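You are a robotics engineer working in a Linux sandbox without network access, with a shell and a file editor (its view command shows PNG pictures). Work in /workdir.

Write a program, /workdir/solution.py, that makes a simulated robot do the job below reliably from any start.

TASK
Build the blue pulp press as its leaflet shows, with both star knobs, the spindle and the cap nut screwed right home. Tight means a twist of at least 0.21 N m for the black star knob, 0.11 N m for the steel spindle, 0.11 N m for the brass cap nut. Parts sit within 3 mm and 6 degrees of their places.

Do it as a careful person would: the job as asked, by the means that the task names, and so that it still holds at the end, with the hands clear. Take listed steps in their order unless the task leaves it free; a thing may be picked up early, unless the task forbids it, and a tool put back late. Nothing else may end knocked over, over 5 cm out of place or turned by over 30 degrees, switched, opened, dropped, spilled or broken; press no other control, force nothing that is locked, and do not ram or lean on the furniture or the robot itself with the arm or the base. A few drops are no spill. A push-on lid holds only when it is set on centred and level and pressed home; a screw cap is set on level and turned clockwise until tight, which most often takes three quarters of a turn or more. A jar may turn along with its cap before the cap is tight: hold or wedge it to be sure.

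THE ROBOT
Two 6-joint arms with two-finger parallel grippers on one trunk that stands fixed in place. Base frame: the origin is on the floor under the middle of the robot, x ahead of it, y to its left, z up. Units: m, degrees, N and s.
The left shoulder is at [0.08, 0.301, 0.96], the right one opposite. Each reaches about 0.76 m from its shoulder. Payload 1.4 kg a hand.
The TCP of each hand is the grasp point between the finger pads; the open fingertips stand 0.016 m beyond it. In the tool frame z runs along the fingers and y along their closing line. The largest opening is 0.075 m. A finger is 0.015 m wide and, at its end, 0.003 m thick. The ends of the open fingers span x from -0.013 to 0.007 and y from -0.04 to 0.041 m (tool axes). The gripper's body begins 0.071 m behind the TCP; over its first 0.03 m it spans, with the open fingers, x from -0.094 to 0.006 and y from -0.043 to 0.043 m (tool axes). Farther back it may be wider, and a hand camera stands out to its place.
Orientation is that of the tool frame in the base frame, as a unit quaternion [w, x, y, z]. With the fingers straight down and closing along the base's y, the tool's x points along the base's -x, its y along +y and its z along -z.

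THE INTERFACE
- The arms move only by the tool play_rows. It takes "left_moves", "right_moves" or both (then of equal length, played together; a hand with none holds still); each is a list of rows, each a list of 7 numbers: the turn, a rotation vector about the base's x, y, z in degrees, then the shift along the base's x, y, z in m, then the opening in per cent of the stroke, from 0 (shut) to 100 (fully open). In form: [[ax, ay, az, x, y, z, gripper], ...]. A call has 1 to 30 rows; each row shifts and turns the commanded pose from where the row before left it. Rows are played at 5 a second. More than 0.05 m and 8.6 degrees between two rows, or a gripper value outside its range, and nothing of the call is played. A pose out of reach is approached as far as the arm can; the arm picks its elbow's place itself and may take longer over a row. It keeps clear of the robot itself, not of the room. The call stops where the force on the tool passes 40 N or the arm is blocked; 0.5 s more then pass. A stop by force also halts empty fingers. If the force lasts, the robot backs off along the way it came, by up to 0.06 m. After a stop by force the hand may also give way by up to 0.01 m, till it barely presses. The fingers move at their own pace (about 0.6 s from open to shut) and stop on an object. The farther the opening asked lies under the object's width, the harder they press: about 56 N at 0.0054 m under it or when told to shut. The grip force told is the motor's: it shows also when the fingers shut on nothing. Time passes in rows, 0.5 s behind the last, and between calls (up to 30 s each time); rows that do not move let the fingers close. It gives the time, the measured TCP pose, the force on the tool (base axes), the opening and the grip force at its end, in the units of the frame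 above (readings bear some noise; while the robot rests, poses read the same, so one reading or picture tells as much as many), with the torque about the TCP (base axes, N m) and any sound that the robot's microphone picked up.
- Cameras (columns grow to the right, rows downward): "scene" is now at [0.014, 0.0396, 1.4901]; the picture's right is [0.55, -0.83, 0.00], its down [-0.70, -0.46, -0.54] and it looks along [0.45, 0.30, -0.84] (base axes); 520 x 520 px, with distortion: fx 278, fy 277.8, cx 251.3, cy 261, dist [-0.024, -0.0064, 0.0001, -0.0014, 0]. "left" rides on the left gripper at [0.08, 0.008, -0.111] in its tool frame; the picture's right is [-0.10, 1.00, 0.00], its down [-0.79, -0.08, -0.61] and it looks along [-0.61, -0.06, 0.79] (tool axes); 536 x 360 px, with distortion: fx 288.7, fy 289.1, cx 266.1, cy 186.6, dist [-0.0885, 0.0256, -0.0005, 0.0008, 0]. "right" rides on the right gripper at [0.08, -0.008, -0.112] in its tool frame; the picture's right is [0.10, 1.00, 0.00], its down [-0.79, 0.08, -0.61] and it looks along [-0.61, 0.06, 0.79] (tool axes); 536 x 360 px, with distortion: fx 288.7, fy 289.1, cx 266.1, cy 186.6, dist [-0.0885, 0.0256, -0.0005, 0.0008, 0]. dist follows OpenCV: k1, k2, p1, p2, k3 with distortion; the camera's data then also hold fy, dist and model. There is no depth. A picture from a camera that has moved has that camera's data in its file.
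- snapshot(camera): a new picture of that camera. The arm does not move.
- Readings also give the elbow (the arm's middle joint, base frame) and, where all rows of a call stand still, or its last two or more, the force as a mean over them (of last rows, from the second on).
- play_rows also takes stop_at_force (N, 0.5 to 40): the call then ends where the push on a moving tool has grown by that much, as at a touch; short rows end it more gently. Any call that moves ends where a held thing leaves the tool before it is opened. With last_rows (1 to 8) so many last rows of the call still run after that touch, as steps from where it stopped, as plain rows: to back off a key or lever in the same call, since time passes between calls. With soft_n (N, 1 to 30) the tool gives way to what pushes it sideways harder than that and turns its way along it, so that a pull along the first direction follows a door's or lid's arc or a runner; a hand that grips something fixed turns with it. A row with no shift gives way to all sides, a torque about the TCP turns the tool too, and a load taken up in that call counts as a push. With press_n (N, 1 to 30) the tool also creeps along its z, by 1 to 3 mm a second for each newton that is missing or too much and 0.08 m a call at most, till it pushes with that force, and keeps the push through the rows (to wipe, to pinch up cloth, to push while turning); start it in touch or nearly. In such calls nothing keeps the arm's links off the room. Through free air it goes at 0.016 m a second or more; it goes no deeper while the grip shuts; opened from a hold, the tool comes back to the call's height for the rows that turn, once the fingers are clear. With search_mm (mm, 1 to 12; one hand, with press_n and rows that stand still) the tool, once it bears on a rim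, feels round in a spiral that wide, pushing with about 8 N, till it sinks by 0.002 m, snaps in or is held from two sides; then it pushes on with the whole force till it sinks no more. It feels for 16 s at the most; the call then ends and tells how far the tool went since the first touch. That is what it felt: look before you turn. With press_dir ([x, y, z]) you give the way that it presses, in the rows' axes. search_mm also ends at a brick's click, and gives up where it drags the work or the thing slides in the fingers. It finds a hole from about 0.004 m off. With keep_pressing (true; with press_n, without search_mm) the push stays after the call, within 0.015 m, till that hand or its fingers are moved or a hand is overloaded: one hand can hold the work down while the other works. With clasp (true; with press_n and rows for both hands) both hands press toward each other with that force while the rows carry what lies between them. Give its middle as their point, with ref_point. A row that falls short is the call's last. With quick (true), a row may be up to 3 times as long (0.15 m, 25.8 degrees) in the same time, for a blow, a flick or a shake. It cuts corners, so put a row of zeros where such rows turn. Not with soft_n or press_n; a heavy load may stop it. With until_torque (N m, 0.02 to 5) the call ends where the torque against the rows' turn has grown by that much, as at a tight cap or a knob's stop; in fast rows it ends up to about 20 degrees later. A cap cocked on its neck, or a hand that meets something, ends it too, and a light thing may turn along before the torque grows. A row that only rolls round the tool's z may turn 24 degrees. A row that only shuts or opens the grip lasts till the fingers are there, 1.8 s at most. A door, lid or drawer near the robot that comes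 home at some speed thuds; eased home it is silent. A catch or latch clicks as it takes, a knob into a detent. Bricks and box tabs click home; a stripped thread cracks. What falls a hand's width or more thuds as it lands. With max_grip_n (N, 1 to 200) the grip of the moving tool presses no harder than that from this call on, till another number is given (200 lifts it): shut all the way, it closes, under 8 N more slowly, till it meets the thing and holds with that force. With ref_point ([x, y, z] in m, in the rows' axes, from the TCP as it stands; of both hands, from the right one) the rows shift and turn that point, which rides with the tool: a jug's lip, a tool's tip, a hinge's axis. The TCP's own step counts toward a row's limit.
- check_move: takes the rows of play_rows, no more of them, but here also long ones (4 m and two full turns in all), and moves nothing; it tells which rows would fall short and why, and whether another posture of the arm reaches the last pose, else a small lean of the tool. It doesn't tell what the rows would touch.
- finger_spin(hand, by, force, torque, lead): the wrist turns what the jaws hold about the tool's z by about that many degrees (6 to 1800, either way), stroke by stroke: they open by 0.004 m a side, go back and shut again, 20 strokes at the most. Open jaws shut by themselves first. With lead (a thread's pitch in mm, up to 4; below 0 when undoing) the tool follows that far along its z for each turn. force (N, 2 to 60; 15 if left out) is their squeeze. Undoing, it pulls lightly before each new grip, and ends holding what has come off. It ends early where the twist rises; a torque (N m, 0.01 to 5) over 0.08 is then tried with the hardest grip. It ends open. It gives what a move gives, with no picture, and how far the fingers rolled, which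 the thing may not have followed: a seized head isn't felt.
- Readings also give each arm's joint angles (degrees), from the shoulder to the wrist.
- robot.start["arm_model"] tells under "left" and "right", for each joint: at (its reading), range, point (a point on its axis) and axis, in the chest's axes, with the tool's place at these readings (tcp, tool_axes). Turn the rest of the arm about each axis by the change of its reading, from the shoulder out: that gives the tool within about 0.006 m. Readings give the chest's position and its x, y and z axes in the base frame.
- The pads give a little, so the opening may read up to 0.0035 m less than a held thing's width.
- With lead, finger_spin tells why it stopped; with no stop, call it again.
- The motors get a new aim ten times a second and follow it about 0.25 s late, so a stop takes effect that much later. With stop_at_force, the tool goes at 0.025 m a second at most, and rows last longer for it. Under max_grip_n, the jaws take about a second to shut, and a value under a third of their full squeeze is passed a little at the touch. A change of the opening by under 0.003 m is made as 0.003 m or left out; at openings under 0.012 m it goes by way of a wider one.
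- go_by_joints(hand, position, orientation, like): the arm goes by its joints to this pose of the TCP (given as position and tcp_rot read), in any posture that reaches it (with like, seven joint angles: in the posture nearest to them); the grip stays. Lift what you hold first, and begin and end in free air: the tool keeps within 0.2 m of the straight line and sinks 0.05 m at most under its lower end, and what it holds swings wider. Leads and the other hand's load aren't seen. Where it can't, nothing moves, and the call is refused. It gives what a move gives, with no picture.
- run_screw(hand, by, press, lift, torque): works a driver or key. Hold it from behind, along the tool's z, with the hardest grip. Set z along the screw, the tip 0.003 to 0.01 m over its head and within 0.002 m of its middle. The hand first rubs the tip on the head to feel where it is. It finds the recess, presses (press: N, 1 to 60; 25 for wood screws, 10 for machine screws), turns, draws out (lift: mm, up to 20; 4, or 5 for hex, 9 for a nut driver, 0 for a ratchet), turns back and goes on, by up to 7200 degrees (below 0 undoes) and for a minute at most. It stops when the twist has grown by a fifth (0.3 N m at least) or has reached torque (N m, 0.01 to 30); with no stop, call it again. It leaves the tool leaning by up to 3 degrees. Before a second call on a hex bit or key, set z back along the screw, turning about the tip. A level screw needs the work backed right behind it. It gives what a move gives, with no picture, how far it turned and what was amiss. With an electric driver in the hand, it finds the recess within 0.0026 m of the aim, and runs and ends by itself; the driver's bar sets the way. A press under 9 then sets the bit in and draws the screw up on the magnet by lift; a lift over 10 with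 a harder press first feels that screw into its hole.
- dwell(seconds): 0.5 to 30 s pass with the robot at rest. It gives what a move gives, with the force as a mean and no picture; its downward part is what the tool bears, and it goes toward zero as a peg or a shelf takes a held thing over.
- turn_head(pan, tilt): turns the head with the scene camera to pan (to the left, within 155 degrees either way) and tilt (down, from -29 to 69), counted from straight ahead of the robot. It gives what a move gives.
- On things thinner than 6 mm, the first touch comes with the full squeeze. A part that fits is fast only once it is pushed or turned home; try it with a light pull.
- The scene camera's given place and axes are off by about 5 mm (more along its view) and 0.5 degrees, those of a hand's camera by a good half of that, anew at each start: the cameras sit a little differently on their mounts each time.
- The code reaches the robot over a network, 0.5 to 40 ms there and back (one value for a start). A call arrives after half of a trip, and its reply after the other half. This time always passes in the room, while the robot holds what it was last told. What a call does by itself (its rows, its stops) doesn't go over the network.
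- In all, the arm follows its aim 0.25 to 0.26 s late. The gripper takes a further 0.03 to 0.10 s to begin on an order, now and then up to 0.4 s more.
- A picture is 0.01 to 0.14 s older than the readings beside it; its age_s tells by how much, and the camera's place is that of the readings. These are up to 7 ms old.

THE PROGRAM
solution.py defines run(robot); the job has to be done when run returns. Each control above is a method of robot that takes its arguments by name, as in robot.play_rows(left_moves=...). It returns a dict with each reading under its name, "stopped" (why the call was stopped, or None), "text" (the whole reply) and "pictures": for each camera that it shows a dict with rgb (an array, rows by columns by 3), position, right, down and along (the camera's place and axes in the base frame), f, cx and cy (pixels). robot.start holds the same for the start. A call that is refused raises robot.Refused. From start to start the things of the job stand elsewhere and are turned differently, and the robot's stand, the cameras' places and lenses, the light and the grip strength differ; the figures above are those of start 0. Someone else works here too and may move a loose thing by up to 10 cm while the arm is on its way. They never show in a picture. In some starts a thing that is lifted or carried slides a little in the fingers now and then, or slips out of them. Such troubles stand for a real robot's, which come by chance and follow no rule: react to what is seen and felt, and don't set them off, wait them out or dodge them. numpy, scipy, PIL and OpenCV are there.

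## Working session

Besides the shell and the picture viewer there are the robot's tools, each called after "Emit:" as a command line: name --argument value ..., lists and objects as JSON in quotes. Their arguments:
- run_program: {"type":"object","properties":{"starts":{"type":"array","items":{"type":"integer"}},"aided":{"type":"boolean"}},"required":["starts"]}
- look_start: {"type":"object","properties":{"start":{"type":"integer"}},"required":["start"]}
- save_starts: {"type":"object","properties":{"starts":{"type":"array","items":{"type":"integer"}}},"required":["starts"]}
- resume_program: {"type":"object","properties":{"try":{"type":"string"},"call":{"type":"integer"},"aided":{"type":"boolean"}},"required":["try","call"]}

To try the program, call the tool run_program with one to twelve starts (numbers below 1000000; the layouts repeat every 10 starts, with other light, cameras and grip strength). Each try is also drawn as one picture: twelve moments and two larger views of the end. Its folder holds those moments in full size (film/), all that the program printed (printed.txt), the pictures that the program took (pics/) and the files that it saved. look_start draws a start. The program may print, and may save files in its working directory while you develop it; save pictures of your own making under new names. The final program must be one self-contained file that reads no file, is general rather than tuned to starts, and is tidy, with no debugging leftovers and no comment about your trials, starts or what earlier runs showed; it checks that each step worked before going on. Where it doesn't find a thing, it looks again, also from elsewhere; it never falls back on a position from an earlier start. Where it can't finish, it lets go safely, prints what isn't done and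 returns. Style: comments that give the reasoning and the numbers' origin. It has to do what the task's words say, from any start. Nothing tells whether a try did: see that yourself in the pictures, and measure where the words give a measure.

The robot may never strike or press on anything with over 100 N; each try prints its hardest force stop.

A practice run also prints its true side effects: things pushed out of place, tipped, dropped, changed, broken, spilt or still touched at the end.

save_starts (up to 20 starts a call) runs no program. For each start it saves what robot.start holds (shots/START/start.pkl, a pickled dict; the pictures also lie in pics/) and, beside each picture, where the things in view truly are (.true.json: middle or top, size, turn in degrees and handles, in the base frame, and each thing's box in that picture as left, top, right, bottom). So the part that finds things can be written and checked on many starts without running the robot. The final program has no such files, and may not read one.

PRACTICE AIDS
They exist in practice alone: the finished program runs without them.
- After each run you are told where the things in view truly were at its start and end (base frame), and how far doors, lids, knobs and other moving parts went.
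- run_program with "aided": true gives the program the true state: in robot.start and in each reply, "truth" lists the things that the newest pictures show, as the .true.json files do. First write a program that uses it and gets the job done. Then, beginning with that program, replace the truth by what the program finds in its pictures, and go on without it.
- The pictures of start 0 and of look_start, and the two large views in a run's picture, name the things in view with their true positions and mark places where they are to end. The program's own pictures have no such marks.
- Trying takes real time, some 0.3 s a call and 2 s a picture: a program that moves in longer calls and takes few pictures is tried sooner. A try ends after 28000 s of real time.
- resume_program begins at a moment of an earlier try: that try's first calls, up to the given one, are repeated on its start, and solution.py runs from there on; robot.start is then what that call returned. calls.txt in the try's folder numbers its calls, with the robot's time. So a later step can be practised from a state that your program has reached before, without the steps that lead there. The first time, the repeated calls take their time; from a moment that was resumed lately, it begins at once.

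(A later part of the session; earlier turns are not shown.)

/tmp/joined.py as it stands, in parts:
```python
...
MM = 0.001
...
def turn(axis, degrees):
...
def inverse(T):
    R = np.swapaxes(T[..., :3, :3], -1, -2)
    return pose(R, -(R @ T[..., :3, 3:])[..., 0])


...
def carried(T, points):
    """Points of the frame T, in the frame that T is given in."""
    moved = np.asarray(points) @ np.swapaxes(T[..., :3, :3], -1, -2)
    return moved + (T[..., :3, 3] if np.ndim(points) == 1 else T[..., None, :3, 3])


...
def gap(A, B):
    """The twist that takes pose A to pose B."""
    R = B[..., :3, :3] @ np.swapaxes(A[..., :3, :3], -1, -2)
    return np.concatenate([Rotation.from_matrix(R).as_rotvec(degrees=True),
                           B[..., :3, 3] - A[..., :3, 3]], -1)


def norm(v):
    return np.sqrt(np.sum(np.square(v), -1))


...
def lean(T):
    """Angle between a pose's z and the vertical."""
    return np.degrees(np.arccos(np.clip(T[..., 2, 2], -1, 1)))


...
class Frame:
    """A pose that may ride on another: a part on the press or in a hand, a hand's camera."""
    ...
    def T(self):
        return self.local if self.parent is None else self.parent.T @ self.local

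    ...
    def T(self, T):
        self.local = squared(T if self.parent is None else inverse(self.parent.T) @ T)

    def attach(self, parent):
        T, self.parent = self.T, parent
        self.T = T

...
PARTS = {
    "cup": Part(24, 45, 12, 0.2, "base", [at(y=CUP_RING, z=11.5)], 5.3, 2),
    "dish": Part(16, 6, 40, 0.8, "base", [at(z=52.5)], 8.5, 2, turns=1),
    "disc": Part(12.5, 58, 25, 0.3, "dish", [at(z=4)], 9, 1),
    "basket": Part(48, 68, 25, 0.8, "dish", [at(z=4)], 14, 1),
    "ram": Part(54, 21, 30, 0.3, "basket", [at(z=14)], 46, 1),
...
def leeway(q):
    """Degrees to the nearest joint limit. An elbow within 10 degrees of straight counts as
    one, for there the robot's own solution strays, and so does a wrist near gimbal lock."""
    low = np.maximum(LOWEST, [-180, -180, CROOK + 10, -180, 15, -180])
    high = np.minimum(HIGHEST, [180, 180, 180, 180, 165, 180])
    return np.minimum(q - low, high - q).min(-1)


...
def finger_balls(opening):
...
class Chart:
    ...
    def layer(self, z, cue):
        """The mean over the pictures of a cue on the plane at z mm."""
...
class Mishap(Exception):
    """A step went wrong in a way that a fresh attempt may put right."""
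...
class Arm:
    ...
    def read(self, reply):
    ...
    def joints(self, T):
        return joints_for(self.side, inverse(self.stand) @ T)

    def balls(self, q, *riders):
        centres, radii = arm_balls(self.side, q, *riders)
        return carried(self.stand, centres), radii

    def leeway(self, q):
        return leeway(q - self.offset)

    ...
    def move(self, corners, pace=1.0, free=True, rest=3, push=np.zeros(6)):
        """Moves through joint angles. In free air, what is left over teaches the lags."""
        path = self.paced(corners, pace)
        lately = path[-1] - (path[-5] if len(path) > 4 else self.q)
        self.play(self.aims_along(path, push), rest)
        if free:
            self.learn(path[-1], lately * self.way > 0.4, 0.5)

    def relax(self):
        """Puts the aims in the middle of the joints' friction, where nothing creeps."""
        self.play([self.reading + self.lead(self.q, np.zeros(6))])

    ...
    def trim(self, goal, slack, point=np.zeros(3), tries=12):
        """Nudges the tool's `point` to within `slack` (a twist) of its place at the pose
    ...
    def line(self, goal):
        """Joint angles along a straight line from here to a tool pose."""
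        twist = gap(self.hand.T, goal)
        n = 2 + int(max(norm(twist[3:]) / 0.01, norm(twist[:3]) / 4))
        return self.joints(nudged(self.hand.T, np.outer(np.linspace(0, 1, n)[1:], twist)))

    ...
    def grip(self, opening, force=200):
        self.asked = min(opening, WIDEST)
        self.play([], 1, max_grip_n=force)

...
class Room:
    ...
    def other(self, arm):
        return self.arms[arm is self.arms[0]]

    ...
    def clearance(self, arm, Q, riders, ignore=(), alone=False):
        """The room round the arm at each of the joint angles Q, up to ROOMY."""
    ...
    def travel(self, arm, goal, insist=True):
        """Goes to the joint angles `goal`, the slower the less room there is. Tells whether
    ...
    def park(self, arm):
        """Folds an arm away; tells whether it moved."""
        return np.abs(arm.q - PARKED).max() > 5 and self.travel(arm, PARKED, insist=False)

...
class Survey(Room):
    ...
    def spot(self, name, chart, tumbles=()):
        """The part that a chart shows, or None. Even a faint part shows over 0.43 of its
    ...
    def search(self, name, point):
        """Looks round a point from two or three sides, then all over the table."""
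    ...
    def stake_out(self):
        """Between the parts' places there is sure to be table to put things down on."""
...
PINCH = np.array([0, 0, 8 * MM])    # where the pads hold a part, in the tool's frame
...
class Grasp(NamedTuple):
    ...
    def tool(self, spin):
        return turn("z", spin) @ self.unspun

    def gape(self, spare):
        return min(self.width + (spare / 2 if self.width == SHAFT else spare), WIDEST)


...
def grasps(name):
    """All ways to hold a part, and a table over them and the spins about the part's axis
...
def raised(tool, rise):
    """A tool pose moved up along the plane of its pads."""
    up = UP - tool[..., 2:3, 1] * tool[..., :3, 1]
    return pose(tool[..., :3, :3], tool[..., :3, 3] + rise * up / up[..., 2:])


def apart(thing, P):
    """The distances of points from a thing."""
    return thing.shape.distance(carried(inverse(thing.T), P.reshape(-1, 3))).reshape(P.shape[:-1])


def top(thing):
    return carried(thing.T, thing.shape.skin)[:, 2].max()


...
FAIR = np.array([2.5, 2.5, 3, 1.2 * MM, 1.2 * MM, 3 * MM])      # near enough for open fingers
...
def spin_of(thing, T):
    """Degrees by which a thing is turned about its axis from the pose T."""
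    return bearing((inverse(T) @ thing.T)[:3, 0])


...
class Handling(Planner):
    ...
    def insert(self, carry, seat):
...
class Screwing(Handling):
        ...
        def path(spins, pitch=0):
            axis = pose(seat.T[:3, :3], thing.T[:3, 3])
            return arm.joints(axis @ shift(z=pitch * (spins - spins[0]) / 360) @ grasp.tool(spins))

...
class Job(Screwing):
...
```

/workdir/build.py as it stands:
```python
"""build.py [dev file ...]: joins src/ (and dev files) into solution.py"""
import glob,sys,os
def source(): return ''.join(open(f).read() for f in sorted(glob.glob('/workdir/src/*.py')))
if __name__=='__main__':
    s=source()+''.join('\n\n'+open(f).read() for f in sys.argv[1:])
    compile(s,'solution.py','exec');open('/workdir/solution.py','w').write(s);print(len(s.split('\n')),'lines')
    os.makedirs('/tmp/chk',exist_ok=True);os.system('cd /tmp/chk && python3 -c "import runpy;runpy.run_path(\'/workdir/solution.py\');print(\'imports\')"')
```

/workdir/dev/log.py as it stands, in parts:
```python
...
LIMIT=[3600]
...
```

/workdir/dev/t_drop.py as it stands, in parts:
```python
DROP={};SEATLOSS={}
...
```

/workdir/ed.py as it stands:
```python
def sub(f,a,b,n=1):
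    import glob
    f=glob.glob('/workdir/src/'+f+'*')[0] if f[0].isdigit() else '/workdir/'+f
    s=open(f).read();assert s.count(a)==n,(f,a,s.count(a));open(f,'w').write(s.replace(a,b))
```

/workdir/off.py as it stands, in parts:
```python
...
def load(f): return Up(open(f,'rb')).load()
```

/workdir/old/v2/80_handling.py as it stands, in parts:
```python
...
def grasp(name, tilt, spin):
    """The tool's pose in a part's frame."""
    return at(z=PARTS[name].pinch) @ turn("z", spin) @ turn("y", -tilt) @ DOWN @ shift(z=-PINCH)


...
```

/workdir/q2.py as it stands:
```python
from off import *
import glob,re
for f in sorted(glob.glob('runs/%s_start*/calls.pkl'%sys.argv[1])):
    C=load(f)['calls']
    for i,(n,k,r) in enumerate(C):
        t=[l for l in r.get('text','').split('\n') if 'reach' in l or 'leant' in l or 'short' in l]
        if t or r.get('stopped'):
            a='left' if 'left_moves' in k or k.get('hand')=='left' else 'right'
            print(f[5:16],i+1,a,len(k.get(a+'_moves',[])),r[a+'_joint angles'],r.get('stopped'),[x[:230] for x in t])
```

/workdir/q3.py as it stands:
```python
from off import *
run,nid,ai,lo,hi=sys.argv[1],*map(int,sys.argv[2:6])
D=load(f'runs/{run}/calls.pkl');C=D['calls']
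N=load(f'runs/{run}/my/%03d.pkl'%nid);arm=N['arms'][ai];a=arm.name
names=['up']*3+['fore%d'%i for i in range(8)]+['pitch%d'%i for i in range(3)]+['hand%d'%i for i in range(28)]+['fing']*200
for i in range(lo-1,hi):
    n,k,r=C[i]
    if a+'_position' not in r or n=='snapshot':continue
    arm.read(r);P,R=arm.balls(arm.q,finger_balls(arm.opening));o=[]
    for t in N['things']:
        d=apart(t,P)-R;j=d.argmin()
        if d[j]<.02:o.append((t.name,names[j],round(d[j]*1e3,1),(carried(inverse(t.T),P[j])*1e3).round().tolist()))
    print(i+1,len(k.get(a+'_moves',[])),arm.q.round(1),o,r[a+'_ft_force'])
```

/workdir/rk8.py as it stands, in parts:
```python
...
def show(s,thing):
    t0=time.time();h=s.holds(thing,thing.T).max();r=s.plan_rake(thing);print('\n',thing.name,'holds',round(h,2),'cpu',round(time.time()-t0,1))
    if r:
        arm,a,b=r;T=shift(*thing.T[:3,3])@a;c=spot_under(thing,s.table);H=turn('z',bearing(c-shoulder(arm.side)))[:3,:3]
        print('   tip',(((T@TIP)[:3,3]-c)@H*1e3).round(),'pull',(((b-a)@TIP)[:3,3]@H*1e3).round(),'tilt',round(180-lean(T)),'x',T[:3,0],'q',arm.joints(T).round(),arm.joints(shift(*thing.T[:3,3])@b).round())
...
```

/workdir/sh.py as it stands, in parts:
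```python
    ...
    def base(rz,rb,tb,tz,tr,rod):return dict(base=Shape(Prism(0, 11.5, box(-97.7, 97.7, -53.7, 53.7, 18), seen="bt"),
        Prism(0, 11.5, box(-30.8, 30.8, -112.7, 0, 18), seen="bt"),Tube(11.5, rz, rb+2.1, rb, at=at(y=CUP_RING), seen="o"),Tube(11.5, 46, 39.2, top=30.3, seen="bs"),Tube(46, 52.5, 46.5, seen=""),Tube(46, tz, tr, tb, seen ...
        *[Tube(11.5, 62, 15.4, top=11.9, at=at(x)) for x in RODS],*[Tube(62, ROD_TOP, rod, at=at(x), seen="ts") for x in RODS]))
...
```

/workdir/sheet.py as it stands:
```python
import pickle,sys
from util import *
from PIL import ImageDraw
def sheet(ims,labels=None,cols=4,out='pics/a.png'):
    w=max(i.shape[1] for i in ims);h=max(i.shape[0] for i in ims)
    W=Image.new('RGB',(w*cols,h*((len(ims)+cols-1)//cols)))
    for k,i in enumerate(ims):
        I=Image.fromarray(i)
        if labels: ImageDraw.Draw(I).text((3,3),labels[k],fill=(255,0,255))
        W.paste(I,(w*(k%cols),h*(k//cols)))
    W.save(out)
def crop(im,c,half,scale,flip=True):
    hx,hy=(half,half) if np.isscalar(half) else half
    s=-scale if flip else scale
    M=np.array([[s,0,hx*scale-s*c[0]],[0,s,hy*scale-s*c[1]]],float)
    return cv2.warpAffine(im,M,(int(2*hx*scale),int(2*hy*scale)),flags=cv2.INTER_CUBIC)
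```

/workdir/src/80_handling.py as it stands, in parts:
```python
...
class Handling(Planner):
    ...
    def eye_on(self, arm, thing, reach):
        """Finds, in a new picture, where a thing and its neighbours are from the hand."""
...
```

```bash
cd /workdir && sed -n 272,292p runs/025_start68/dev.txt | cut -c1-260; sed -n 408,445p runs/025_start65/dev.txt | cut -c1-260; sed -n 205,222p runs/025_start68/dev.txt | cut -c1-260
```

```text
[690] sight #91 0.71 0.66 inhand [-0.  -0.   8.8] 59.00
[690] miss [-1.5 -0.8  2.8  0.  -0.3 -0.4]
[691] depth 0.0074 [  -2.5    0.7 -132.2    1.5    0.1   -8.6]
FORCED LOSS knob
[696] mishap forced loss
[707] at seat #92 0.63 0.66 0.66 0.28 0.13 [ -2.5   0.5 129.6   0.    0.4   6.5]
   truth before [([0.479, -0.367, 0.75], -20.0, 0), ([0.56, -0.045, 0.918], -103.0, 0)]
[707] strokes knob 0.48 1 70 157.50 97.50
[711] eye #93 0.77 0.99
   true [([0.479, -0.367, 0.75], -20.0, 0), ([0.56, -0.045, 0.918], -103.0, 0)]
[713] eye #94 0.49 0.97
   true [([0.479, -0.367, 0.75], -20.0, 0), ([0.56, -0.045, 0.918], -103.0, 0)]
   trim [[-1.3,-1.1,-0.7]] rot [-0.1 -0.4 -1.1]
   trim [[-7.7,0.3,-23.1 -7.6,0.5,-23.4 -5.5,-0.0,-21.2 -5.5,-0.2,-21.4 -3.6,-0.5,-18.9 -6.7,-0.5,-17.1 -10.4,0.2,-17.3]] rot [0.5 3.2 3.5]
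[722] mishap the fingers don't get round the knob
   truth before [([0.479, -0.367, 0.75], -20.0, 0), ([0.56, -0.045, 0.918], -103.0, 0)]
[723] strokes knob 0.47 1 45 165.00 97.50
[726] eye #95 0.61 0.99
   true [([0.479, -0.367, 0.75], -20.0, 0), ([0.56, -0.045, 0.918], -103.0, 0)]
[728] eye #96 0.62 0.99
   true [([0.479, -0.367, 0.75], -20.0, 0), ([0.56, -0.045, 0.918], -103.0, 0)]
[893] sight #103 0.78 0.73
[893] set knob [ 0.15  0.03 -0.95] 1.61 142.89 0.73
   truth [([0.51, 0.055, 0.91], 89.0, 0), ([0.51, -0.095, 0.91], 120.0, 0)]
== checkpoint knob 893 t 1801.9 wall 3993 cpu 201 MB 443
[893] staging 0.0000 0.47 0.78
[893] plan spindle 0.78 1 185 150.00 157.50 False
[897] lying #104 16.26 1.00 [0.  0.  1.  1.  1.1 0. ]
   true [([0.63, -0.213, 0.755], -85.0, 90)]
[899] lying #105 17.19 1.00 [-0.   0.  -1.  -0.5 -0.3  0. ]
   true [([0.63, -0.213, 0.755], -85.0, 90)]
   trim [[-0.4,-1.7,0.2]] rot [-0.5 -0.2 -0.9]
   trim [[-0.6,0.4,-3.4 -0.5,0.4,-3.2 -0.3,0.0,-2.8 -0.1,-0.2,-2.4 -0.3,-0.4,-2.3 0.7,0.2,0.4]] rot [-0.  -0.3  0.3]
[908] grip [-0.   0.3 -0.3 -0.5 -0.3  0.2] 0.0156
[910] hold #106 0.63 0.60 0.54 [ 0.1 -0.1  0.  -0.2 -0.2 -0.4] inhand [-0.8  1.8 24.2] 161.60
   trim [[-0.5,-0.1,0.4]] rot [-0.1  0.2  0.1]
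[919] plan spindle 0.78 0 55 352.50 67.50 True
[924] lying #107 9.02 1.00 [ -3.2  -6.4   6.   22.7 -13.8   0. ]
   true [([0.353, -0.002, 0.755], -29.0, 90)]
[926] lying #108 19.76 1.00 [-3.3 -6.3 -7.  -0.3  2.3  0. ]
   true [([0.353, -0.002, 0.755], -29.0, 90)]
   trim [[6.3,-0.5,0.6 2.8,0.4,-0.5 2.5,0.2,-0.8 0.3,1.0,-0.7 -0.6,-0.8,-0.2 -0.9,-0.7,-0.4]] rot [ 1.   2.9 -4.1]
[934] mishap the left arm was hindered
[936] mishap the left arm was hindered
[938] plan spindle 0.60 0 70 352.50 82.50 True
[943] lying #109 17.94 1.00 [-3.6 -6.  -0.   0.3 -0.4  0. ]
   true [([0.353, -0.002, 0.755], -29.0, 90)]
[945] lying #110 17.14 1.00 [-3.6 -6.  -0.  -0.4  0.3  0. ]
   true [([0.353, -0.002, 0.755], -29.0, 90)]
[947] mishap the left arm was hindered
[949] plan spindle 0.48 0 60 345.00 30.00 True
[954] lying #111 21.16 1.00 [-3.5 -6.1  2.   1.7 -0.9  0. ]
   true [([0.353, -0.002, 0.755], -29.0, 90)]
[956] lying #112 21.50 1.00 [-3.4 -6.2  0.  -0.4 -0.2  0. ]
   true [([0.353, -0.002, 0.755], -29.0, 90)]
   trim [[-0.0,-0.8,0.6]] rot [-0.3 -0.4 -0.1]
   trim [[-0.7,-0.4,-1.0]] rot [-0.   0.2  0. ]
[960] grip [ 0.  -0.1  0.1  0.3  0.6  1. ] 0.0287
[962] hold #113 0.45 0.48 0.39 [-0.1  2.7  0.2 -0.6  0.4 -0.1] inhand [-1.5  0.2 11. ] 62.80
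[523] sight #68 0.65 0.72 inhand [ 0.1 -0.1  9.8] 34.90
[523] miss [ 0.   0.5  0.1 -0.4  0.2 -1.5]
[524] depth 0.0078 [  -0.1   -0.7  -52.4    0.2    0.4 -106.2]
   trim [[2.2,1.1,0.0 1.6,0.3,-1.0 2.1,0.4,-0.4 2.4,0.5,-0.6 2.6,0.6,-0.4]] rot [ 0.2 -1.3  0.3]
[531] seat [ -0.4  -1.3 -52.2   2.9   0.7  -2.1]
[536] sight #69 0.67 0.85
[536] set pillar [-0.58 -0.29 -0.2 ] 0.14 52.17 0.85
   truth [([0.559, -0.195, 0.842], -57.0, 0), ([0.56, -0.045, 0.842], -60.0, 180)]
== checkpoint pillar 536 t 982.3 wall 1918 cpu 187 MB 451
[536] plan yoke 0.75 1 35 322.50 142.50 True
[542] eye #70 0.0944 0.81
[542] mishap the yoke is not where it was
[548] spot yoke 0 0.80 0 0.29 0 0.19 0 0.0221
[548] again #71 True
   truth [([0.392, -0.372, 0.751], 84.0, 0)] believed [0.4, -0.374, 0.744]
[548] plan yoke 0.66 1 35 322.50 142.50 True
[551] eye #72 0.85 0.79
[553] eye #73 0.77 0.86
```

```bash
cd /workdir && cat > /tmp/w1.py <<'E'
import sys;sys.path.insert(0,'/workdir')
from off import *
s=load('runs/025_start68/my/at611.pkl') if os.path.exists('runs/025_start68/my/at611.pkl') else None
print(sorted(glob.glob('runs/025_start68/my/at*')))
N=load('runs/025_start68/my/094.pkl');arm=N['arms'][1]
th=N['subjects'][-1];print(th.name,th.T.round(3),lean(th.T))
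R=Job.__new__(Job);R.arms=N['arms'];R.things=N['things'];R.table=[t for t in R.things if t.name=='base'][0].T[2,3];R.base=[t for t in R.things if t.name=='base'][0];R.floor=-.004;R.fences=[];R.clutter=None;R.dice=np.random.default_rng(0)
seat=Frame(PARTS['knob'].seats[0],R.base)
if norm(seat.T[:3,3]-th.T[:3,3])>.05: seat=Frame(PARTS['knob'].seats[1],R.base)
g=grasps('knob')[0][50];print(lean(g.unspun))
names=['up']*3+['fore%d'%i for i in range(8)]+['pitch%d'%i for i in range(3)]+['hand%d'%i for i in range(28)]+['fing']*200
for T0,nm in((seat.T,'seat'),(th.T@turn('z',-spin_of(th,seat.T)),'thing')):
  for rise in (0,.005,.01,.015,.02,.025,.03,.035,.04,.05):
    q=arm.joints(raised(T0@g.tool(157.5),rise));P,Rr=arm.balls(q,finger_balls(.044));o=[]
    for t in R.things:
        if t is th:continue
        d=apart(t,P)-Rr;j=d.argmin()
        if d[j]<.02:o.append((t.name,names[j],round(d[j]*1e3,1),(carried(inverse(t.T),P[j])*1e3).round().tolist()))
    print(nm,rise,o)
E
python3 /tmp/w1.py; python3 q3.py 025_start68 94 1 712 723 | cut -c1-300
```

```text
['runs/025_start68/my/at1052.pkl', 'runs/025_start68/my/at1229.pkl', 'runs/025_start68/my/at1285.pkl', 'runs/025_start68/my/at140.pkl', 'runs/025_start68/my/at1461.pkl', 'runs/025_start68/my/at187.pkl', 'runs/025_start68/my/at248.pkl', 'runs/025_start68/my/at305.pkl', 'runs/025_start68/my/at366.pkl', 'runs/025_start68/my/at497.pkl', 'runs/025_start68/my/at536.pkl', 'runs/025_start68/my/at592.pkl', 'runs/025_start68/my/at78.pkl', 'runs/025_start68/my/at856.pkl']
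knob [[ 0.68 -0.73  0.    0.57]
 [ 0.73  0.68  0.   -0.05]
 [ 0.    0.    1.    0.9 ]
 [ 0.    0.    0.    1.  ]] 0.0
110.0
seat 0 [('base', 'fing', np.float64(18.1), [-63.0, 21.0, 171.0]), ('yoke', 'fing', np.float64(9.1), [63.0, -21.0, 29.0])]
seat 0.005 [('base', 'fing', np.float64(18.1), [-63.0, 21.0, 176.0]), ('yoke', 'fing', np.float64(11.6), [69.0, -24.0, 32.0])]
seat 0.01 [('base', 'fing', np.float64(18.5), [-69.0, 24.0, 179.0]), ('yoke', 'fing', np.float64(16.6), [69.0, -24.0, 37.0])]
seat 0.015 [('base', 'fing', np.float64(19.7), [-69.0, 24.0, 184.0]), ('yoke', 'hand23', np.float64(17.2), [-67.0, 50.0, 10.0])]
seat 0.02 [('yoke', 'hand23', np.float64(17.2), [-67.0, 50.0, 15.0])]
seat 0.025 [('yoke', 'hand23', np.float64(17.2), [-67.0, 50.0, 20.0])]
seat 0.03 [('yoke', 'hand23', np.float64(17.9), [-67.0, 50.0, 25.0])]
seat 0.035 [('yoke', 'hand23', np.float64(19.2), [-67.0, 50.0, 30.0])]
seat 0.04 []
seat 0.05 []
thing 0 [('base', 'fing', np.float64(18.1), [-64.0, 21.0, 179.0]), ('yoke', 'fing', np.float64(14.2), [70.0, -23.0, 34.0])]
thing 0.005 [('base', 'fing', np.float64(18.8), [-70.0, 24.0, 181.0]), ('yoke', 'hand23', np.float64(17.3), [-66.0, 50.0, 8.0])]
thing 0.01 [('yoke', 'hand23', np.float64(17.3), [-66.0, 50.0, 13.0])]
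thing 0.015 [('yoke', 'hand23', np.float64(17.3), [-66.0, 50.0, 18.0])]
thing 0.02 [('yoke', 'hand23', np.float64(17.7), [-66.0, 50.0, 23.0])]
thing 0.025 [('yoke', 'hand23', np.float64(18.7), [-66.0, 50.0, 28.0])]
thing 0.03 []
thing 0.035 []
thing 0.04 []
thing 0.05 []
712 10 [ 12.6  39.5  82.    7.9  32.4 -34.2] [('base', 'hand23', np.float64(3.9), [71.0, -27.0, 169.0]), ('pillar', 'hand23', np.float64(12.6), [-23.0, -13.0, 107.0]), ('yoke', 'hand23', np.float64(-3.7), [-71.0, 27.0, 27.0]), ('knob', 'fing', np.float64(10.0), [17.0, -20.0, 33.0])] [-7.5, 0.2, 1.2]
714 1 [ 12.6  39.5  82.    8.   32.4 -34.2] [('base', 'hand23', np.float64(4.1), [71.0, -27.0, 169.0]), ('pillar', 'hand23', np.float64(12.7), [-23.0, -13.0, 107.0]), ('yoke', 'hand23', np.float64(-3.5), [-71.0, 27.0, 27.0]), ('knob', 'fing', np.float64(9.7), [17.0, -20.0, 33.0])] [2.2, 0.5, -0.4]
715 10 [ 12.6  38.9  84.7   1.8  34.4 -30.9] [('base', 'hand23', np.float64(3.6), [71.0, -26.0, 167.0]), ('pillar', 'hand23', np.float64(10.3), [-23.0, -12.0, 104.0]), ('yoke', 'hand23', np.float64(-5.3), [-71.0, 27.0, 25.0]), ('knob', 'fing', np.float64(9.2), [-2.0, 18.0, 32.0])] [-0.6, -0.3, 13.2]
716 3 [ 12.6  38.8  84.7   2.   34.4 -30.9] [('base', 'hand23', np.float64(3.8), [71.0, -26.0, 167.0]), ('pillar', 'hand23', np.float64(10.9), [-23.0, -13.0, 105.0]), ('yoke', 'hand23', np.float64(-4.9), [-71.0, 27.0, 25.0]), ('knob', 'fing', np.float64(9.5), [-3.0, 18.0, 32.0])] [-0.3, 0.0, 10.1]
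717 3 [ 12.7  38.7  84.8   2.8  34.4 -32.3] [('base', 'hand23', np.float64(4.1), [71.0, -27.0, 166.0]), ('pillar', 'hand23', np.float64(10.2), [-23.0, -13.0, 104.0]), ('yoke', 'hand23', np.float64(-5.1), [-71.0, 27.0, 24.0]), ('knob', 'fing', np.float64(7.0), [-4.0, 20.0, 30.0])] [-2.1, 0.0, 13.7]
718 3 [ 12.8  38.7  84.6   3.2  34.4 -32.8] [('base', 'hand23', np.float64(3.4), [71.0, -26.0, 167.0]), ('pillar', 'hand23', np.float64(10.2), [-23.0, -13.0, 104.0]), ('yoke', 'hand23', np.float64(-5.4), [-71.0, 27.0, 25.0]), ('knob', 'fing', np.float64(7.0), [-4.0, 20.0, 30.0])] [-3.4, -2.3, 16.9]
719 3 [ 12.9  38.4  85.7   2.5  34.6 -33.5] [('base', 'hand23', np.float64(4.3), [71.0, -27.0, 165.0]), ('pillar', 'hand23', np.float64(9.1), [-23.0, -13.0, 102.0]), ('yoke', 'hand23', np.float64(-5.4), [-71.0, 27.0, 23.0]), ('knob', 'fing', np.float64(5.1), [-5.0, 22.0, 27.0])] [-4.5, -1.6, 21.0]
720 3 [ 13.2  38.4  86.    1.6  36.3 -32.8] [('base', 'hand23', np.float64(4.4), [71.0, -27.0, 164.0]), ('pillar', 'hand23', np.float64(8.8), [-24.0, -13.0, 102.0]), ('yoke', 'hand23', np.float64(-5.5), [-71.0, 27.0, 22.0]), ('knob', 'fing', np.float64(2.9), [-2.0, 19.0, 25.0])] [-4.8, -1.9, 22.9]
721 3 [ 13.2  38.2  87.   -1.   37.5 -31. ] [('base', 'hand23', np.float64(4.7), [70.0, -27.0, 164.0]), ('pillar', 'hand23', np.float64(8.5), [-24.0, -13.0, 101.0]), ('yoke', 'hand23', np.float64(-5.4), [-71.0, 28.0, 21.0]), ('knob', 'fing', np.float64(2.4), [0.0, 16.0, 25.0])] [-6.5, -2.9, 24.9]
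722 3 [ 13.2  37.6  87.4  -1.8  37.5 -30.7] [('base', 'hand23', np.float64(4.1), [70.0, -27.0, 168.0]), ('pillar', 'hand23', np.float64(11.4), [-24.0, -12.0, 105.0]), ('yoke', 'hand23', np.float64(-4.4), [-70.0, 27.0, 25.0]), ('knob', 'fing', np.float64(7.4), [1.0, 16.0, 30.0])] [-1.8, 0.2, 3.5]
723 10 [ 13.2  34.   83.2   5.5  37.5 -30.7] [] [-0.4, 0.7, -2.0]
```

```bash
cd /workdir && python3 q2.py 025 | cut -c1-420; python3 - <<'E'
from off import *
C=load('runs/025_start65/calls.pkl')['calls']
for i in range(810,826):
    n,k,r=C[i];print(i+1,n,len(k.get('right_moves',[])),r.get('right_joint angles'),r.get('right_grip_width'),r.get('right_moment'),[l[:200] for l in r['text'].split('\n') if 'reach' in l])
E
```

```text
025_start65 820 right 1 [29.4, 43.6, 0.0, 57.8, 65.0, 116.0, 63.7] None ["right hand out of reach, approached as far as the arm can: row 1 (row 1: the arm can't take that pose from this posture; short by 0.0 m and 3.0 degrees)"]
025_start65 933 left 11 [26.2, 52.2, 0.0, 94.1, 38.4, 53.7, 87.4] None ['the left forearm leant on something, up to 15 N']
025_start65 934 left 0 [26.1, 52.1, 0.0, 94.2, 38.2, 53.8, 87.5] None ['the left forearm leant on something, up to 15 N']
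025_start65 935 left 10 [26.0, 46.4, 0.0, 93.8, 44.3, 53.8, 87.4] None ['the left forearm leant on something, up to 14 N']
025_start65 946 left 1 [30.8, 43.8, 0.0, 93.9, 44.0, 68.3, 93.3] None ['the left forearm leant on something, up to 5 N']
025_start65 947 left 0 [30.7, 43.8, 0.0, 93.9, 44.1, 68.3, 93.3] None ['the left forearm leant on something, up to 5 N']
025_start68 610 right 10 [11.9, 21.7, 0.0, 126.8, 2.1, 125.3, 51.6] stopped in row 9 (right hand): the held thing left the tool; the commanded pose is now the measured one []
811 play_rows 24 [18.9, 42.6, 0.0, 59.7, 62.6, 62.3, -59.4] 0.0454 [-0.01, -0.03, -0.07] []
812 play_rows 2 [18.8, 42.6, 0.0, 59.7, 62.6, 62.3, -59.6] 0.0454 [0.02, -0.05, -0.04] []
813 snapshot 0 None None None []
814 play_rows 1 [18.7, 42.8, 0.0, 59.6, 63.0, 61.9, -59.9] 0.0325 [-0.06, -0.03, -0.02] []
815 play_rows 25 [29.4, 44.1, 0.0, 57.5, 65.4, 115.8, 64.0] 0.0325 [-0.03, 0.08, 0.12] []
816 play_rows 1 [29.3, 44.0, 0.0, 57.4, 65.4, 115.8, 64.0] 0.0464 [-0.03, -0.02, -0.02] []
817 play_rows 25 [18.9, 42.2, 0.0, 60.5, 62.2, 62.1, -59.4] 0.0464 [-0.01, -0.06, -0.06] []
818 play_rows 1 [18.8, 42.6, 0.0, 59.6, 62.9, 62.0, -59.7] 0.0321 [0.03, -0.26, -0.09] []
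819 play_rows 25 [29.4, 43.7, 0.0, 57.9, 65.0, 115.9, 63.8] 0.0321 [-0.07, 0.07, 0.12] []
820 play_rows 1 [29.4, 43.6, 0.0, 57.8, 65.0, 116.0, 63.7] 0.0462 [-0.02, 0.06, 0.0] ["right hand out of reach, approached as far as the arm can: row 1 (row 1: the arm can't take that pose from this posture; short by 0.0 m and 3.0 degrees)"]
821 go_by_joints 0 [29.3, 43.6, 0.0, 57.8, 65.1, 116.0, 63.7] 0.0462 [0.01, 0.02, 0.02] []
822 play_rows 12 [29.3, 45.1, 0.0, 46.0, 75.4, 116.0, 63.7] 0.0462 [0.0, -0.05, 0.0] []
823 go_by_joints 0 [29.2, 45.1, 0.0, 45.9, 75.4, 116.0, 63.7] 0.0462 [0.0, 0.01, 0.0] []
824 play_rows 4 [28.7, 42.5, 0.0, 44.7, 78.2, 115.5, 63.1] 0.0462 [0.0, -0.09, -0.04] []
825 play_rows 25 [16.9, 47.0, 0.0, 40.7, 80.4, 55.5, -69.1] 0.0462 [-0.05, -0.08, -0.09] []
826 snapshot 0 None None None []
```

```bash
cd /workdir && cp -r src old/src_025 && cat ed.py && python3 - <<'E'
from ed import sub
sub('30','''    fore = [(-58 * (1 - z / 252), 0, z, r) for z, r in (
        (0, 42), (45, 42), (90, 42), (130, 42), (165, 42), (198, 48), (226, 51), (252, 51))]
    pitch = [(0, 0, 74, 39), (-55, 0, 74, 37), (-45, 0, 30, 30)]
''','''    fore = [(-58 * (1 - z / 252), 0, z, r) for z, r in (
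        (0, 42), (45, 42), (90, 42), (130, 42), (165, 42), (198, 48), (226, 51), (252, 51))]
    pitch = [(0, 0, 74, 43), (-55, 0, 74, 45), (-45, 0, 30, 36)]
''')
sub('50','''            if reply["stopped"] or any(words in reply["text"] for words in ("out of reach", "leant on")):
''','''            fell_short = len(aims) and "out of reach" in reply["text"]
            if reply["stopped"] or fell_short or "leant on" in reply["text"]:
''')
sub('80','''        thing = arm.held
        arm.relax()
        arm.grip(arm.opening + 0.01)
        arm.held = None
        thing.attach(parent)
        arm.rise(rise)
''','''        arm.relax()
        thing, arm.held = arm.held, None
        thing.attach(parent)
        arm.grip(arm.opening + 0.01)
        arm.rise(rise)
''')
sub('80','''        tool = lambda rise: raised(thing.T @ grasp.tool(spin), rise)
        clear = max(''','''        planned = thing.T

        def tool(rise):
            # A round part is taken from the planned side, however the pictures find it turned.
            turned = 0 if PARTS[thing.name].turns else spin_of(thing, planned)
            return raised(thing.T @ grasp.tool(spin - turned), rise)

        def look_and_descend(reach, rise, pace):
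            self.eye_on(arm, thing, reach)
            if self.clearance(arm, arm.line(tool(0)), finger_balls(arm.asked), [thing]).min() < -MM:
                raise Mishap(f"the {thing.name} has to be taken from another side")

        clear = max(''')
E
grep -n "look_and_descend" -A22 src/80_handling.py | head -60
```

```text
def sub(f,a,b,n=1):
    import glob
    f=glob.glob('/workdir/src/'+f+'*')[0] if f[0].isdigit() else '/workdir/'+f
    s=open(f).read();assert s.count(a)==n,(f,a,s.count(a));open(f,'w').write(s.replace(a,b))
82:        def look_and_descend(reach, rise, pace):
83-            self.eye_on(arm, thing, reach)
84-            if self.clearance(arm, arm.line(tool(0)), finger_balls(arm.asked), [thing]).min() < -MM:
85-                raise Mishap(f"the {thing.name} has to be taken from another side")
86-
87-        clear = max(top(thing) - carried(tool(0), PINCH)[2] + 0.018, 0.02)   # tips over its top
88-        self.park(self.other(arm))
89-        arm.asked = grasp.gape(spare)
90-        rises = np.arange(clear + 0.03, 0.019, -0.01)
91-        hovers = arm.joints(np.array([tool(rise) for rise in rises]))
92-        room = self.clearance(arm, hovers, finger_balls(arm.asked), [thing]) / MM
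93-        margin = np.minimum(np.minimum(arm.leeway(hovers), room / 2), 3)
94-        highest = np.minimum.accumulate(margin[::-1])[::-1].round().argmax()
95-        clear = min(clear, rises[highest])
96-        self.travel(arm, hovers[highest])
97-        self.eye_on(arm, thing, 6)
98-        arm.move(arm.line(tool(clear)), 0.5)
99-        self.eye_on(arm, thing, 2)
100-        arm.trim(tool(clear), FAIR * [1, 1, 1, 1.5, 1.5, 2], PINCH, 5)
101-        arm.move(arm.line(tool(2 * MM)), 0.25)
102-        if arm.trim(tool(0.5 * MM), np.r_[FAIR[:5], 1.2 * MM], PINCH, 6) > 4:
103-            raise Mishap(f"the fingers don't get round the {thing.name}")
104-
```

```bash
cd /workdir && python3 - <<'E'
from ed import sub
sub('80','''        def look_and_descend(reach, rise, pace):
            self.eye_on(arm, thing, reach)
            if self.clearance(arm, arm.line(tool(0)), finger_balls(arm.asked), [thing]).min() < -MM:
                raise Mishap(f"the {thing.name} has to be taken from another side")

        clear = max(top(thing) - carried(tool(0), PINCH)[2] + 0.018, 0.02)   # tips over its top
        self.park(self.other(arm))
        arm.asked = grasp.gape(spare)
        rises = np.arange(clear + 0.03, 0.019, -0.01)
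        hovers = arm.joints(np.array([tool(rise) for rise in rises]))
        room = self.clearance(arm, hovers, finger_balls(arm.asked), [thing]) / MM
        margin = np.minimum(np.minimum(arm.leeway(hovers), room / 2), 3)
        highest = np.minimum.accumulate(margin[::-1])[::-1].round().argmax()
        clear = min(clear, rises[highest])
        self.travel(arm, hovers[highest])
        self.eye_on(arm, thing, 6)
        arm.move(arm.line(tool(clear)), 0.5)
        self.eye_on(arm, thing, 2)
        arm.trim(tool(clear), FAIR * [1, 1, 1, 1.5, 1.5, 2], PINCH, 5)
        arm.move(arm.line(tool(2 * MM)), 0.25)
        if arm.trim(tool(0.5 * MM), np.r_[FAIR[:5], 1.2 * MM], PINCH, 6) > 4:
            raise Mishap(f"the fingers don't get round the {thing.name}")
''','''        def column(rises):
            Q = arm.joints(np.array([tool(rise) for rise in rises]))
            return Q, self.clearance(arm, Q, finger_balls(arm.asked), [thing]) / MM

        clear = max(top(thing) - carried(tool(0), PINCH)[2] + 0.018, 0.02)   # tips over its top
        self.park(self.other(arm))
        arm.asked = grasp.gape(spare)
        rises = np.arange(clear + 0.03, 0.019, -0.01)
        hovers, room = column(rises)
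        margin = np.minimum(np.minimum(arm.leeway(hovers), room / 2), 3)
        highest = np.minimum.accumulate(margin[::-1])[::-1].round().argmax()
        clear = min(clear, rises[highest])
        enough = min(column(np.linspace(0, clear, 6))[1].min(), 8) - 3.5
        self.travel(arm, hovers[highest])
        self.eye_on(arm, thing, 6)
        if column(np.linspace(0, clear, 6))[1].min() < enough:
            raise Mishap(f"there is less room round the {thing.name} than it seemed")
        arm.move(arm.line(tool(clear)), 0.5)
        self.eye_on(arm, thing, 2)
        arm.trim(tool(clear), FAIR * [1, 1, 1, 1.5, 1.5, 2], PINCH, 5)
        arm.move(arm.line(tool(2 * MM)), 0.25)
        # A hand that is a centimetre off has met something, and trimming would lean on that.
        blocked = norm(gap(arm.hand.T, tool(2 * MM))[3:]) > 0.011
        if blocked or arm.trim(tool(0.5 * MM), np.r_[FAIR[:5], 1.2 * MM], PINCH, 6) > 4:
            raise Mishap(f"the fingers don't get round the {thing.name}")
''')
E
cat > /tmp/w2.py <<'E'
# first miss of the trim that precedes a grip
import re,glob,ast,numpy as np
o=[]
for f in glob.glob('/workdir/runs/02[2-5]_start*/dev.txt'):
    L=open(f).read().split('\n')
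    for a,b in zip(L,L[1:]):
        if '] grip' in b and 'trim' in a:
            m=re.search(r'\[\[([-\d.,]+)',a);v=np.array(list(map(float,m.group(1).split(','))));o.append((round(np.linalg.norm(v+[0,0,1.5]),1),f[14:26],b[:6]))
o.sort();print(len(o),o[-12:])
E
python3 /tmp/w2.py
```

```text
207 [(np.float64(6.2), '024_start50/', '[1107]'), (np.float64(6.3), '024_start50/', '[799] '), (np.float64(6.4), '024_start50/', '[1081]'), (np.float64(6.5), '023_start46/', '[229] '), (np.float64(7.1), '023_start40/', '[527] '), (np.float64(7.1), '024_start57/', '[641] '), (np.float64(7.3), '024_start56/', '[883] '), (np.float64(8.2), '024_start59/', '[540] '), (np.float64(8.5), '024_start50/', '[1361]'), (np.float64(8.7), '023_start40/', '[665] '), (np.float64(9.2), '023_start41/', '[100] '), (np.float64(11.6), '023_start46/', '[666] ')]
```

```bash
cd /workdir && python3 - <<'E'
from ed import sub
sub('80','''        # A hand that is a centimetre off has met something, and trimming would lean on that.
        blocked = norm(gap(arm.hand.T, tool(2 * MM))[3:]) > 0.011
''','''        # Friction leaves about 10 mm at worst. With more, trimming would lean on something.
        blocked = norm(gap(arm.hand.T, tool(2 * MM))[3:]) > 0.014
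''')
sub('45','''            self.layers[z, cue] = np.complex64(total / weights)
''','''            self.layers[z, cue] = (np.complex64 if cue == "edges" else np.float32)(total / weights)
''')
sub('70','''chart.layer(z, "vivid").real > 0.8''','''chart.layer(z, "vivid") > 0.8''')
sub('70','''            for names in (("yoke", "holder", "ram", "wheel", "knob", "nut", "dish", "basket", "disc"),
                          ("cup", "pillar")):
                chart = self.chart(views, self.base.T, TABLE, boldly=attempt % 2)
                for name in names:
                    for _ in range(self.lacking(name)):
                        self.things += filter(None, [self.spot(name, chart)])
''','''            self.spot_all(BOLD_PARTS, views, attempt % 2)
            self.spot_all(("cup", "pillar"), views, attempt % 2)
''')
sub('70','''                self.things += filter(None, [self.spot("spindle", self.chart(views, self.base.T, TABLE))])
        self.stake_out()
        return views
''','''                self.spot_all(["spindle"], views)
        self.stake_out()
        return views

    def spot_all(self, names, views, boldly=False):
        """Adds those of the named things that are lacking and that the pictures show."""
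        lacking = [name for name in names for _ in range(self.lacking(name))]
        chart = lacking and self.chart(views, self.base.T, TABLE, boldly)
        for name in lacking:
            self.things += filter(None, [self.spot(name, chart)])
''')
sub('70','''TABLE = (0.9, 0.48)''','''BOLD_PARTS = ("yoke", "holder", "ram", "wheel", "knob", "nut", "dish", "basket", "disc")
TABLE = (0.9, 0.48)''')
E
(K=mishap,staging,rake,plan,strokes python3 mock.py 0 1 2 3 4 > /tmp/mk_a.txt 2>&1 &  K=mishap,staging,rake,plan,strokes python3 mock.py 5 6 7 8 9 > /tmp/mk_b.txt 2>&1; wait); cat /tmp/mk_a.txt /tmp/mk_b.txt
```

```text
layout 0
pla cup 0.9 0 -25 60.0 292.5 True | pla dish 0.82 0 -15 120.0 120.0 True | pla disc 0.54 0 10 330.0 90.0 True | pla basket 1.0 0 25 15.0 0.0 True | pla ram 1.0 0 25 30.0 15.0 True | pla pillar 1.0 0 25 7.5 37.5 True | pla pillar 1.0 0 25 15.0 30.0 True | pla yoke 1.0 0 25 187.5 7.5 True | pla knob 0.99 0 25 0.0 15.0 True | str knob 0.61 0 5 97.5 135.0 | pla knob 0.98 0 35 0.0 0.0 True | str knob 0.61 0 15 112.5 135.0 | pla spindle 0.58 0 -45 180.0 127.5 True | str spindle 0.62 0 25 300.0 135.0 | pla wheel 1.0 0 25 0.0 105.0 True | pla nut 0.87 0 35 45.0 112.5 True | str nut 0.62 0 30 195.0 135.0 |   t 1628 calls 743 pics 166 cpu 54
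layout 1
pla cup 0.95 0 40 112.5 75.0 True | pla dish 0.9 1 20 97.5 97.5 True | pla disc 0.54 1 10 67.5 82.5 True | pla basket 0.99 1 25 127.5 157.5 True | pla ram 0.86 0 45 82.5 22.5 True | pla pillar 0.83 1 45 135.0 97.5 True | pla pillar 0.95 1 45 75.0 75.0 True | pla yoke 0.89 1 30 172.5 172.5 True | pla knob 0.91 1 45 37.5 157.5 True | str knob 0.57 1 35 180.0 120.0 | pla knob 0.93 1 30 37.5 157.5 True | str knob 0.61 1 25 172.5 135.0 | sta 0.0 0.34 0.78 | pla spindle 0.41 1 -85 195.0 180.0 False | pla spindle 0.78 0 55 15.0 45.0 True | str spindle 0.62 1 40 180.0 135.0 | pla wheel 1.0 1 30 0.0 270.0 True | pla nut 0.9 1 25 52.5 277.5 True | str nut 0.62 1 55 345.0 135.0 |   t 1642 calls 748 pics 169 cpu 53
layout 2
rak -60 0.48 0.03 0.07 | rak -60 0.5 0.03 0.07 | RAKE spindle [ 9. 92. 30.  4. 77. 90.] [ -6. -58.  -6.] [-22.  20.   0.] | AGAIN spindle | rak -40 0.25 0.03 0.07 | rak -20 0.03 0.04 0.19 | RAKE spindle [10. 94. 27.  4. 70. 90.] [  0. -40.  -4.] [-40.   0.  -0.] | AGAIN spindle | sta -1 0.27 0.77 | pla spindle 0.26 1 220 172.5 180.0 False | pla cup 0.96 0 35 127.5 82.5 True | pla dish 0.62 0 40 67.5 67.5 True | sta 0.44 0.39 0.44 | pla disc 0.44 1 25 82.5 90.0 True | pla basket 0.87 1 45 135.0 82.5 True | pla ram 0.86 0 50 60.0 112.5 True | pla pillar 0.92 1 50 60.0 120.0 True | pla pillar 0.98 1 35 22.5 105.0 True | pla yoke 0.75 1 45 157.5 157.5 True | pla knob 0.84 1 50 60.0 150.0 True | str knob 0.52 0 65 112.5 112.5 | pla knob 0.87 1 40 22.5 157.5 True | str knob 0.55 1 40 165.0 112.5 | pla spindle 0.78 0 55 352.5 52.5 True | str spindle 0.6 1 60 172.5 120.0 | pla wheel 0.95 1 45 22.5 247.5 True | pla nut 0.85 1 40 60.0 247.5 True | str nut 0.59 1 60 307.5 112.5 |   t 1721 calls 799 pics 176 cpu 136
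layout 3
pla cup 0.99 0 35 82.5 90.0 True | pla dish 0.82 0 30 60.0 60.0 True | pla disc 0.5 1 15 172.5 75.0 True | pla basket 0.86 0 45 22.5 82.5 True | pla ram 0.95 0 40 112.5 352.5 True | pla pillar 0.97 0 40 7.5 60.0 True | pla pillar 1.0 1 30 82.5 97.5 True | pla yoke 0.83 1 35 345.0 165.0 True | pla knob 0.88 1 45 22.5 157.5 True | str knob 0.54 0 55 120.0 127.5 | pla knob 0.92 1 30 15.0 157.5 True | str knob 0.59 1 30 172.5 127.5 | sta 0.0 0.35 0.78 | pla spindle 0.43 1 180 187.5 157.5 False | pla spindle 0.78 0 55 30.0 217.5 True | str spindle 0.61 1 60 7.5 135.0 | pla wheel 0.97 1 40 82.5 292.5 True | pla nut 0.88 1 30 7.5 307.5 True | str nut 0.61 1 60 7.5 127.5 |   t 1676 calls 751 pics 169 cpu 60
layout 4
pla cup 0.87 0 40 82.5 90.0 True | pla dish 0.87 0 25 52.5 52.5 True | sta 0.44 0.4 0.47 | pla disc 0.44 1 25 142.5 82.5 True | pla basket 0.89 0 35 45.0 82.5 True | pla ram 0.97 0 40 75.0 30.0 True | pla pillar 0.92 1 50 52.5 127.5 True | pla pillar 0.99 1 35 45.0 105.0 True | pla yoke 0.83 1 45 352.5 172.5 True | pla knob 0.82 1 45 0.0 157.5 True | str knob 0.55 0 35 112.5 105.0 | pla knob 0.92 1 35 30.0 157.5 True | str knob 0.57 1 30 172.5 112.5 | sta 0.36 0.46 0.78 | pla spindle 0.74 1 180 210.0 202.5 False | pla spindle 0.77 1 60 7.5 270.0 True | str spindle 0.6 1 55 0.0 120.0 | pla wheel 0.97 1 40 30.0 232.5 True | pla nut 0.86 1 40 75.0 232.5 True | str nut 0.6 1 65 292.5 120.0 |   t 1691 calls 777 pics 171 cpu 42
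layout 5
pla cup 0.99 0 35 112.5 90.0 True | pla dish 0.69 0 30 15.0 15.0 True | pla disc 0.47 1 20 112.5 82.5 True | pla basket 0.9 0 35 52.5 82.5 True | pla ram 0.98 0 35 105.0 22.5 True | pla pillar 0.86 1 45 127.5 127.5 True | pla pillar 0.99 1 30 52.5 112.5 True | pla yoke 0.84 1 35 157.5 157.5 True | pla knob 0.87 1 45 37.5 157.5 True | str knob 0.56 0 35 120.0 112.5 | pla knob 0.93 1 35 0.0 157.5 True | str knob 0.58 1 30 172.5 120.0 | sta 0.0 0.47 0.78 | pla spindle 0.78 1 185 150.0 157.5 False | pla spindle 0.78 0 55 352.5 75.0 True | str spindle 0.61 1 60 187.5 127.5 | pla wheel 0.97 1 40 30.0 232.5 True | pla nut 0.87 1 35 22.5 240.0 True | str nut 0.6 1 55 292.5 112.5 |   t 1679 calls 768 pics 171 cpu 56
layout 6
sta -1 0.21 0.75 | pla spindle 0.17 1 135 345.0 0.0 False | pla cup 0.99 0 35 30.0 90.0 True | pla dish 0.85 0 5 120.0 120.0 True | pla disc 0.54 0 10 82.5 90.0 True | pla basket 1.0 0 25 22.5 15.0 True | pla ram 1.0 0 25 90.0 45.0 True | pla pillar 0.82 0 45 30.0 45.0 True | pla pillar 0.99 0 35 0.0 52.5 True | pla yoke 0.92 0 30 7.5 7.5 True | pla knob 0.58 0 45 15.0 22.5 True | str knob 0.61 0 25 142.5 135.0 | pla knob 0.88 0 45 22.5 22.5 True | str knob 0.57 0 30 112.5 105.0 | pla spindle 0.75 1 65 345.0 120.0 True | str spindle 0.62 0 40 135.0 135.0 | pla wheel 0.86 1 55 60.0 195.0 True | pla nut 0.69 1 50 105.0 195.0 True | str nut 0.61 0 45 195.0 127.5 |   t 1673 calls 748 pics 170 cpu 57
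layout 7
pla cup 0.9 0 35 90.0 90.0 True | pla dish 0.86 0 20 82.5 82.5 True | pla disc 0.47 0 20 105.0 75.0 True | pla basket 0.95 0 25 7.5 45.0 True | pla ram 1.0 0 30 112.5 22.5 True | pla pillar 0.82 0 45 37.5 45.0 True | pla pillar 0.98 1 35 52.5 120.0 True | pla yoke 0.84 0 45 7.5 7.5 True | pla knob 0.81 1 50 52.5 150.0 True | str knob 0.58 0 30 127.5 120.0 | pla knob 0.92 1 35 0.0 150.0 True | str knob 0.55 1 40 180.0 120.0 | sta 0.0 0.42 0.78 | pla spindle 0.62 1 185 150.0 157.5 False | pla spindle 0.76 1 60 352.5 105.0 True | str spindle 0.6 0 55 120.0 120.0 | pla wheel 0.95 1 45 45.0 210.0 True | pla nut 0.84 1 45 60.0 210.0 True | str nut 0.6 0 60 202.5 120.0 |   t 1662 calls 758 pics 169 cpu 59
layout 8
sta -1 0.26 0.74 | pla spindle 0.25 1 -55 195.0 180.0 False | pla cup 0.84 0 35 67.5 67.5 True | pla dish 0.61 1 30 45.0 45.0 True | pla disc 0.47 1 20 90.0 105.0 True | pla basket 0.85 1 50 135.0 82.5 True | pla ram 0.75 0 60 97.5 112.5 True | pla pillar 0.95 1 45 67.5 120.0 True | pla pillar 0.99 1 35 52.5 105.0 True | pla yoke 0.75 1 35 322.5 142.5 True | pla knob 0.85 1 45 7.5 157.5 True | str knob 0.52 1 45 165.0 97.5 | pla knob 0.87 1 40 30.0 157.5 True | str knob 0.56 1 40 165.0 127.5 | pla spindle 0.74 1 65 15.0 262.5 True | str spindle 0.61 1 60 352.5 127.5 | pla wheel 0.97 1 40 7.5 240.0 True | pla nut 0.87 1 35 67.5 240.0 True | str nut 0.6 1 60 300.0 120.0 |   t 1709 calls 769 pics 169 cpu 63
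layout 9
rak 40 0.19 0.07 0.3 | rak 40 0.75 0.07 0.3 | rak 60 0.0 0.03 0.0 | rak 60 0.9 0.03 0.0 | RAKE wheel [ 14.  91.  34.  -4. 106. -63.] [-11. -18.   4.] [-57. -40.  -0.] | AGAIN wheel | sta -1 0.46 1.0 | pla wheel 0.58 0 50 30.0 307.5 False | pla cup 0.95 0 30 0.0 97.5 True | pla dish 0.92 0 5 82.5 82.5 True | pla disc 0.53 0 10 112.5 97.5 True | pla basket 1.0 0 25 7.5 0.0 True | pla ram 1.0 0 25 22.5 7.5 True | pla pillar 1.0 0 25 0.0 30.0 True | pla pillar 1.0 0 30 0.0 45.0 True | pla yoke 1.0 0 25 7.5 7.5 True | pla knob 0.82 0 40 7.5 7.5 True | str knob 0.61 0 5 112.5 135.0 | pla knob 0.49 0 50 37.5 30.0 True | str knob 0.6 0 25 97.5 120.0 | sta 0.0 0.43 0.78 | pla spindle 0.7 0 185 172.5 157.5 False | pla spindle 0.74 0 65 15.0 22.5 True | str spindle 0.62 0 25 112.5 135.0 | pla wheel 1.0 0 25 45.0 217.5 True | pla nut 0.87 0 35 30.0 202.5 True | str nut 0.62 0 55 300.0 135.0 |   t 1736 calls 776 pics 174 cpu 98
```

```bash
cd /workdir && cat > dev/cfg.py <<'E'
LIMIT[0]=10000
SKIP={}
STRESS={88:'nut',85:'nut'}
DROP.update({81:dict(knob=(130,.06)),83:dict(cup=(90,.06)),84:dict(nut=(90,.06)),86:dict(basket=(90,.07)),80:dict(wheel=(25,.2)),88:dict(dish=(15,.15))})
SEATLOSS.update({80:['pillar'],87:['spindle','disc'],85:['yoke'],84:['wheel'],86:['nut']})
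E
python3 build.py dev/log.py dev/t_go.py dev/t_drop.py dev/cfg.py
```

```text
imports
2889 lines
```

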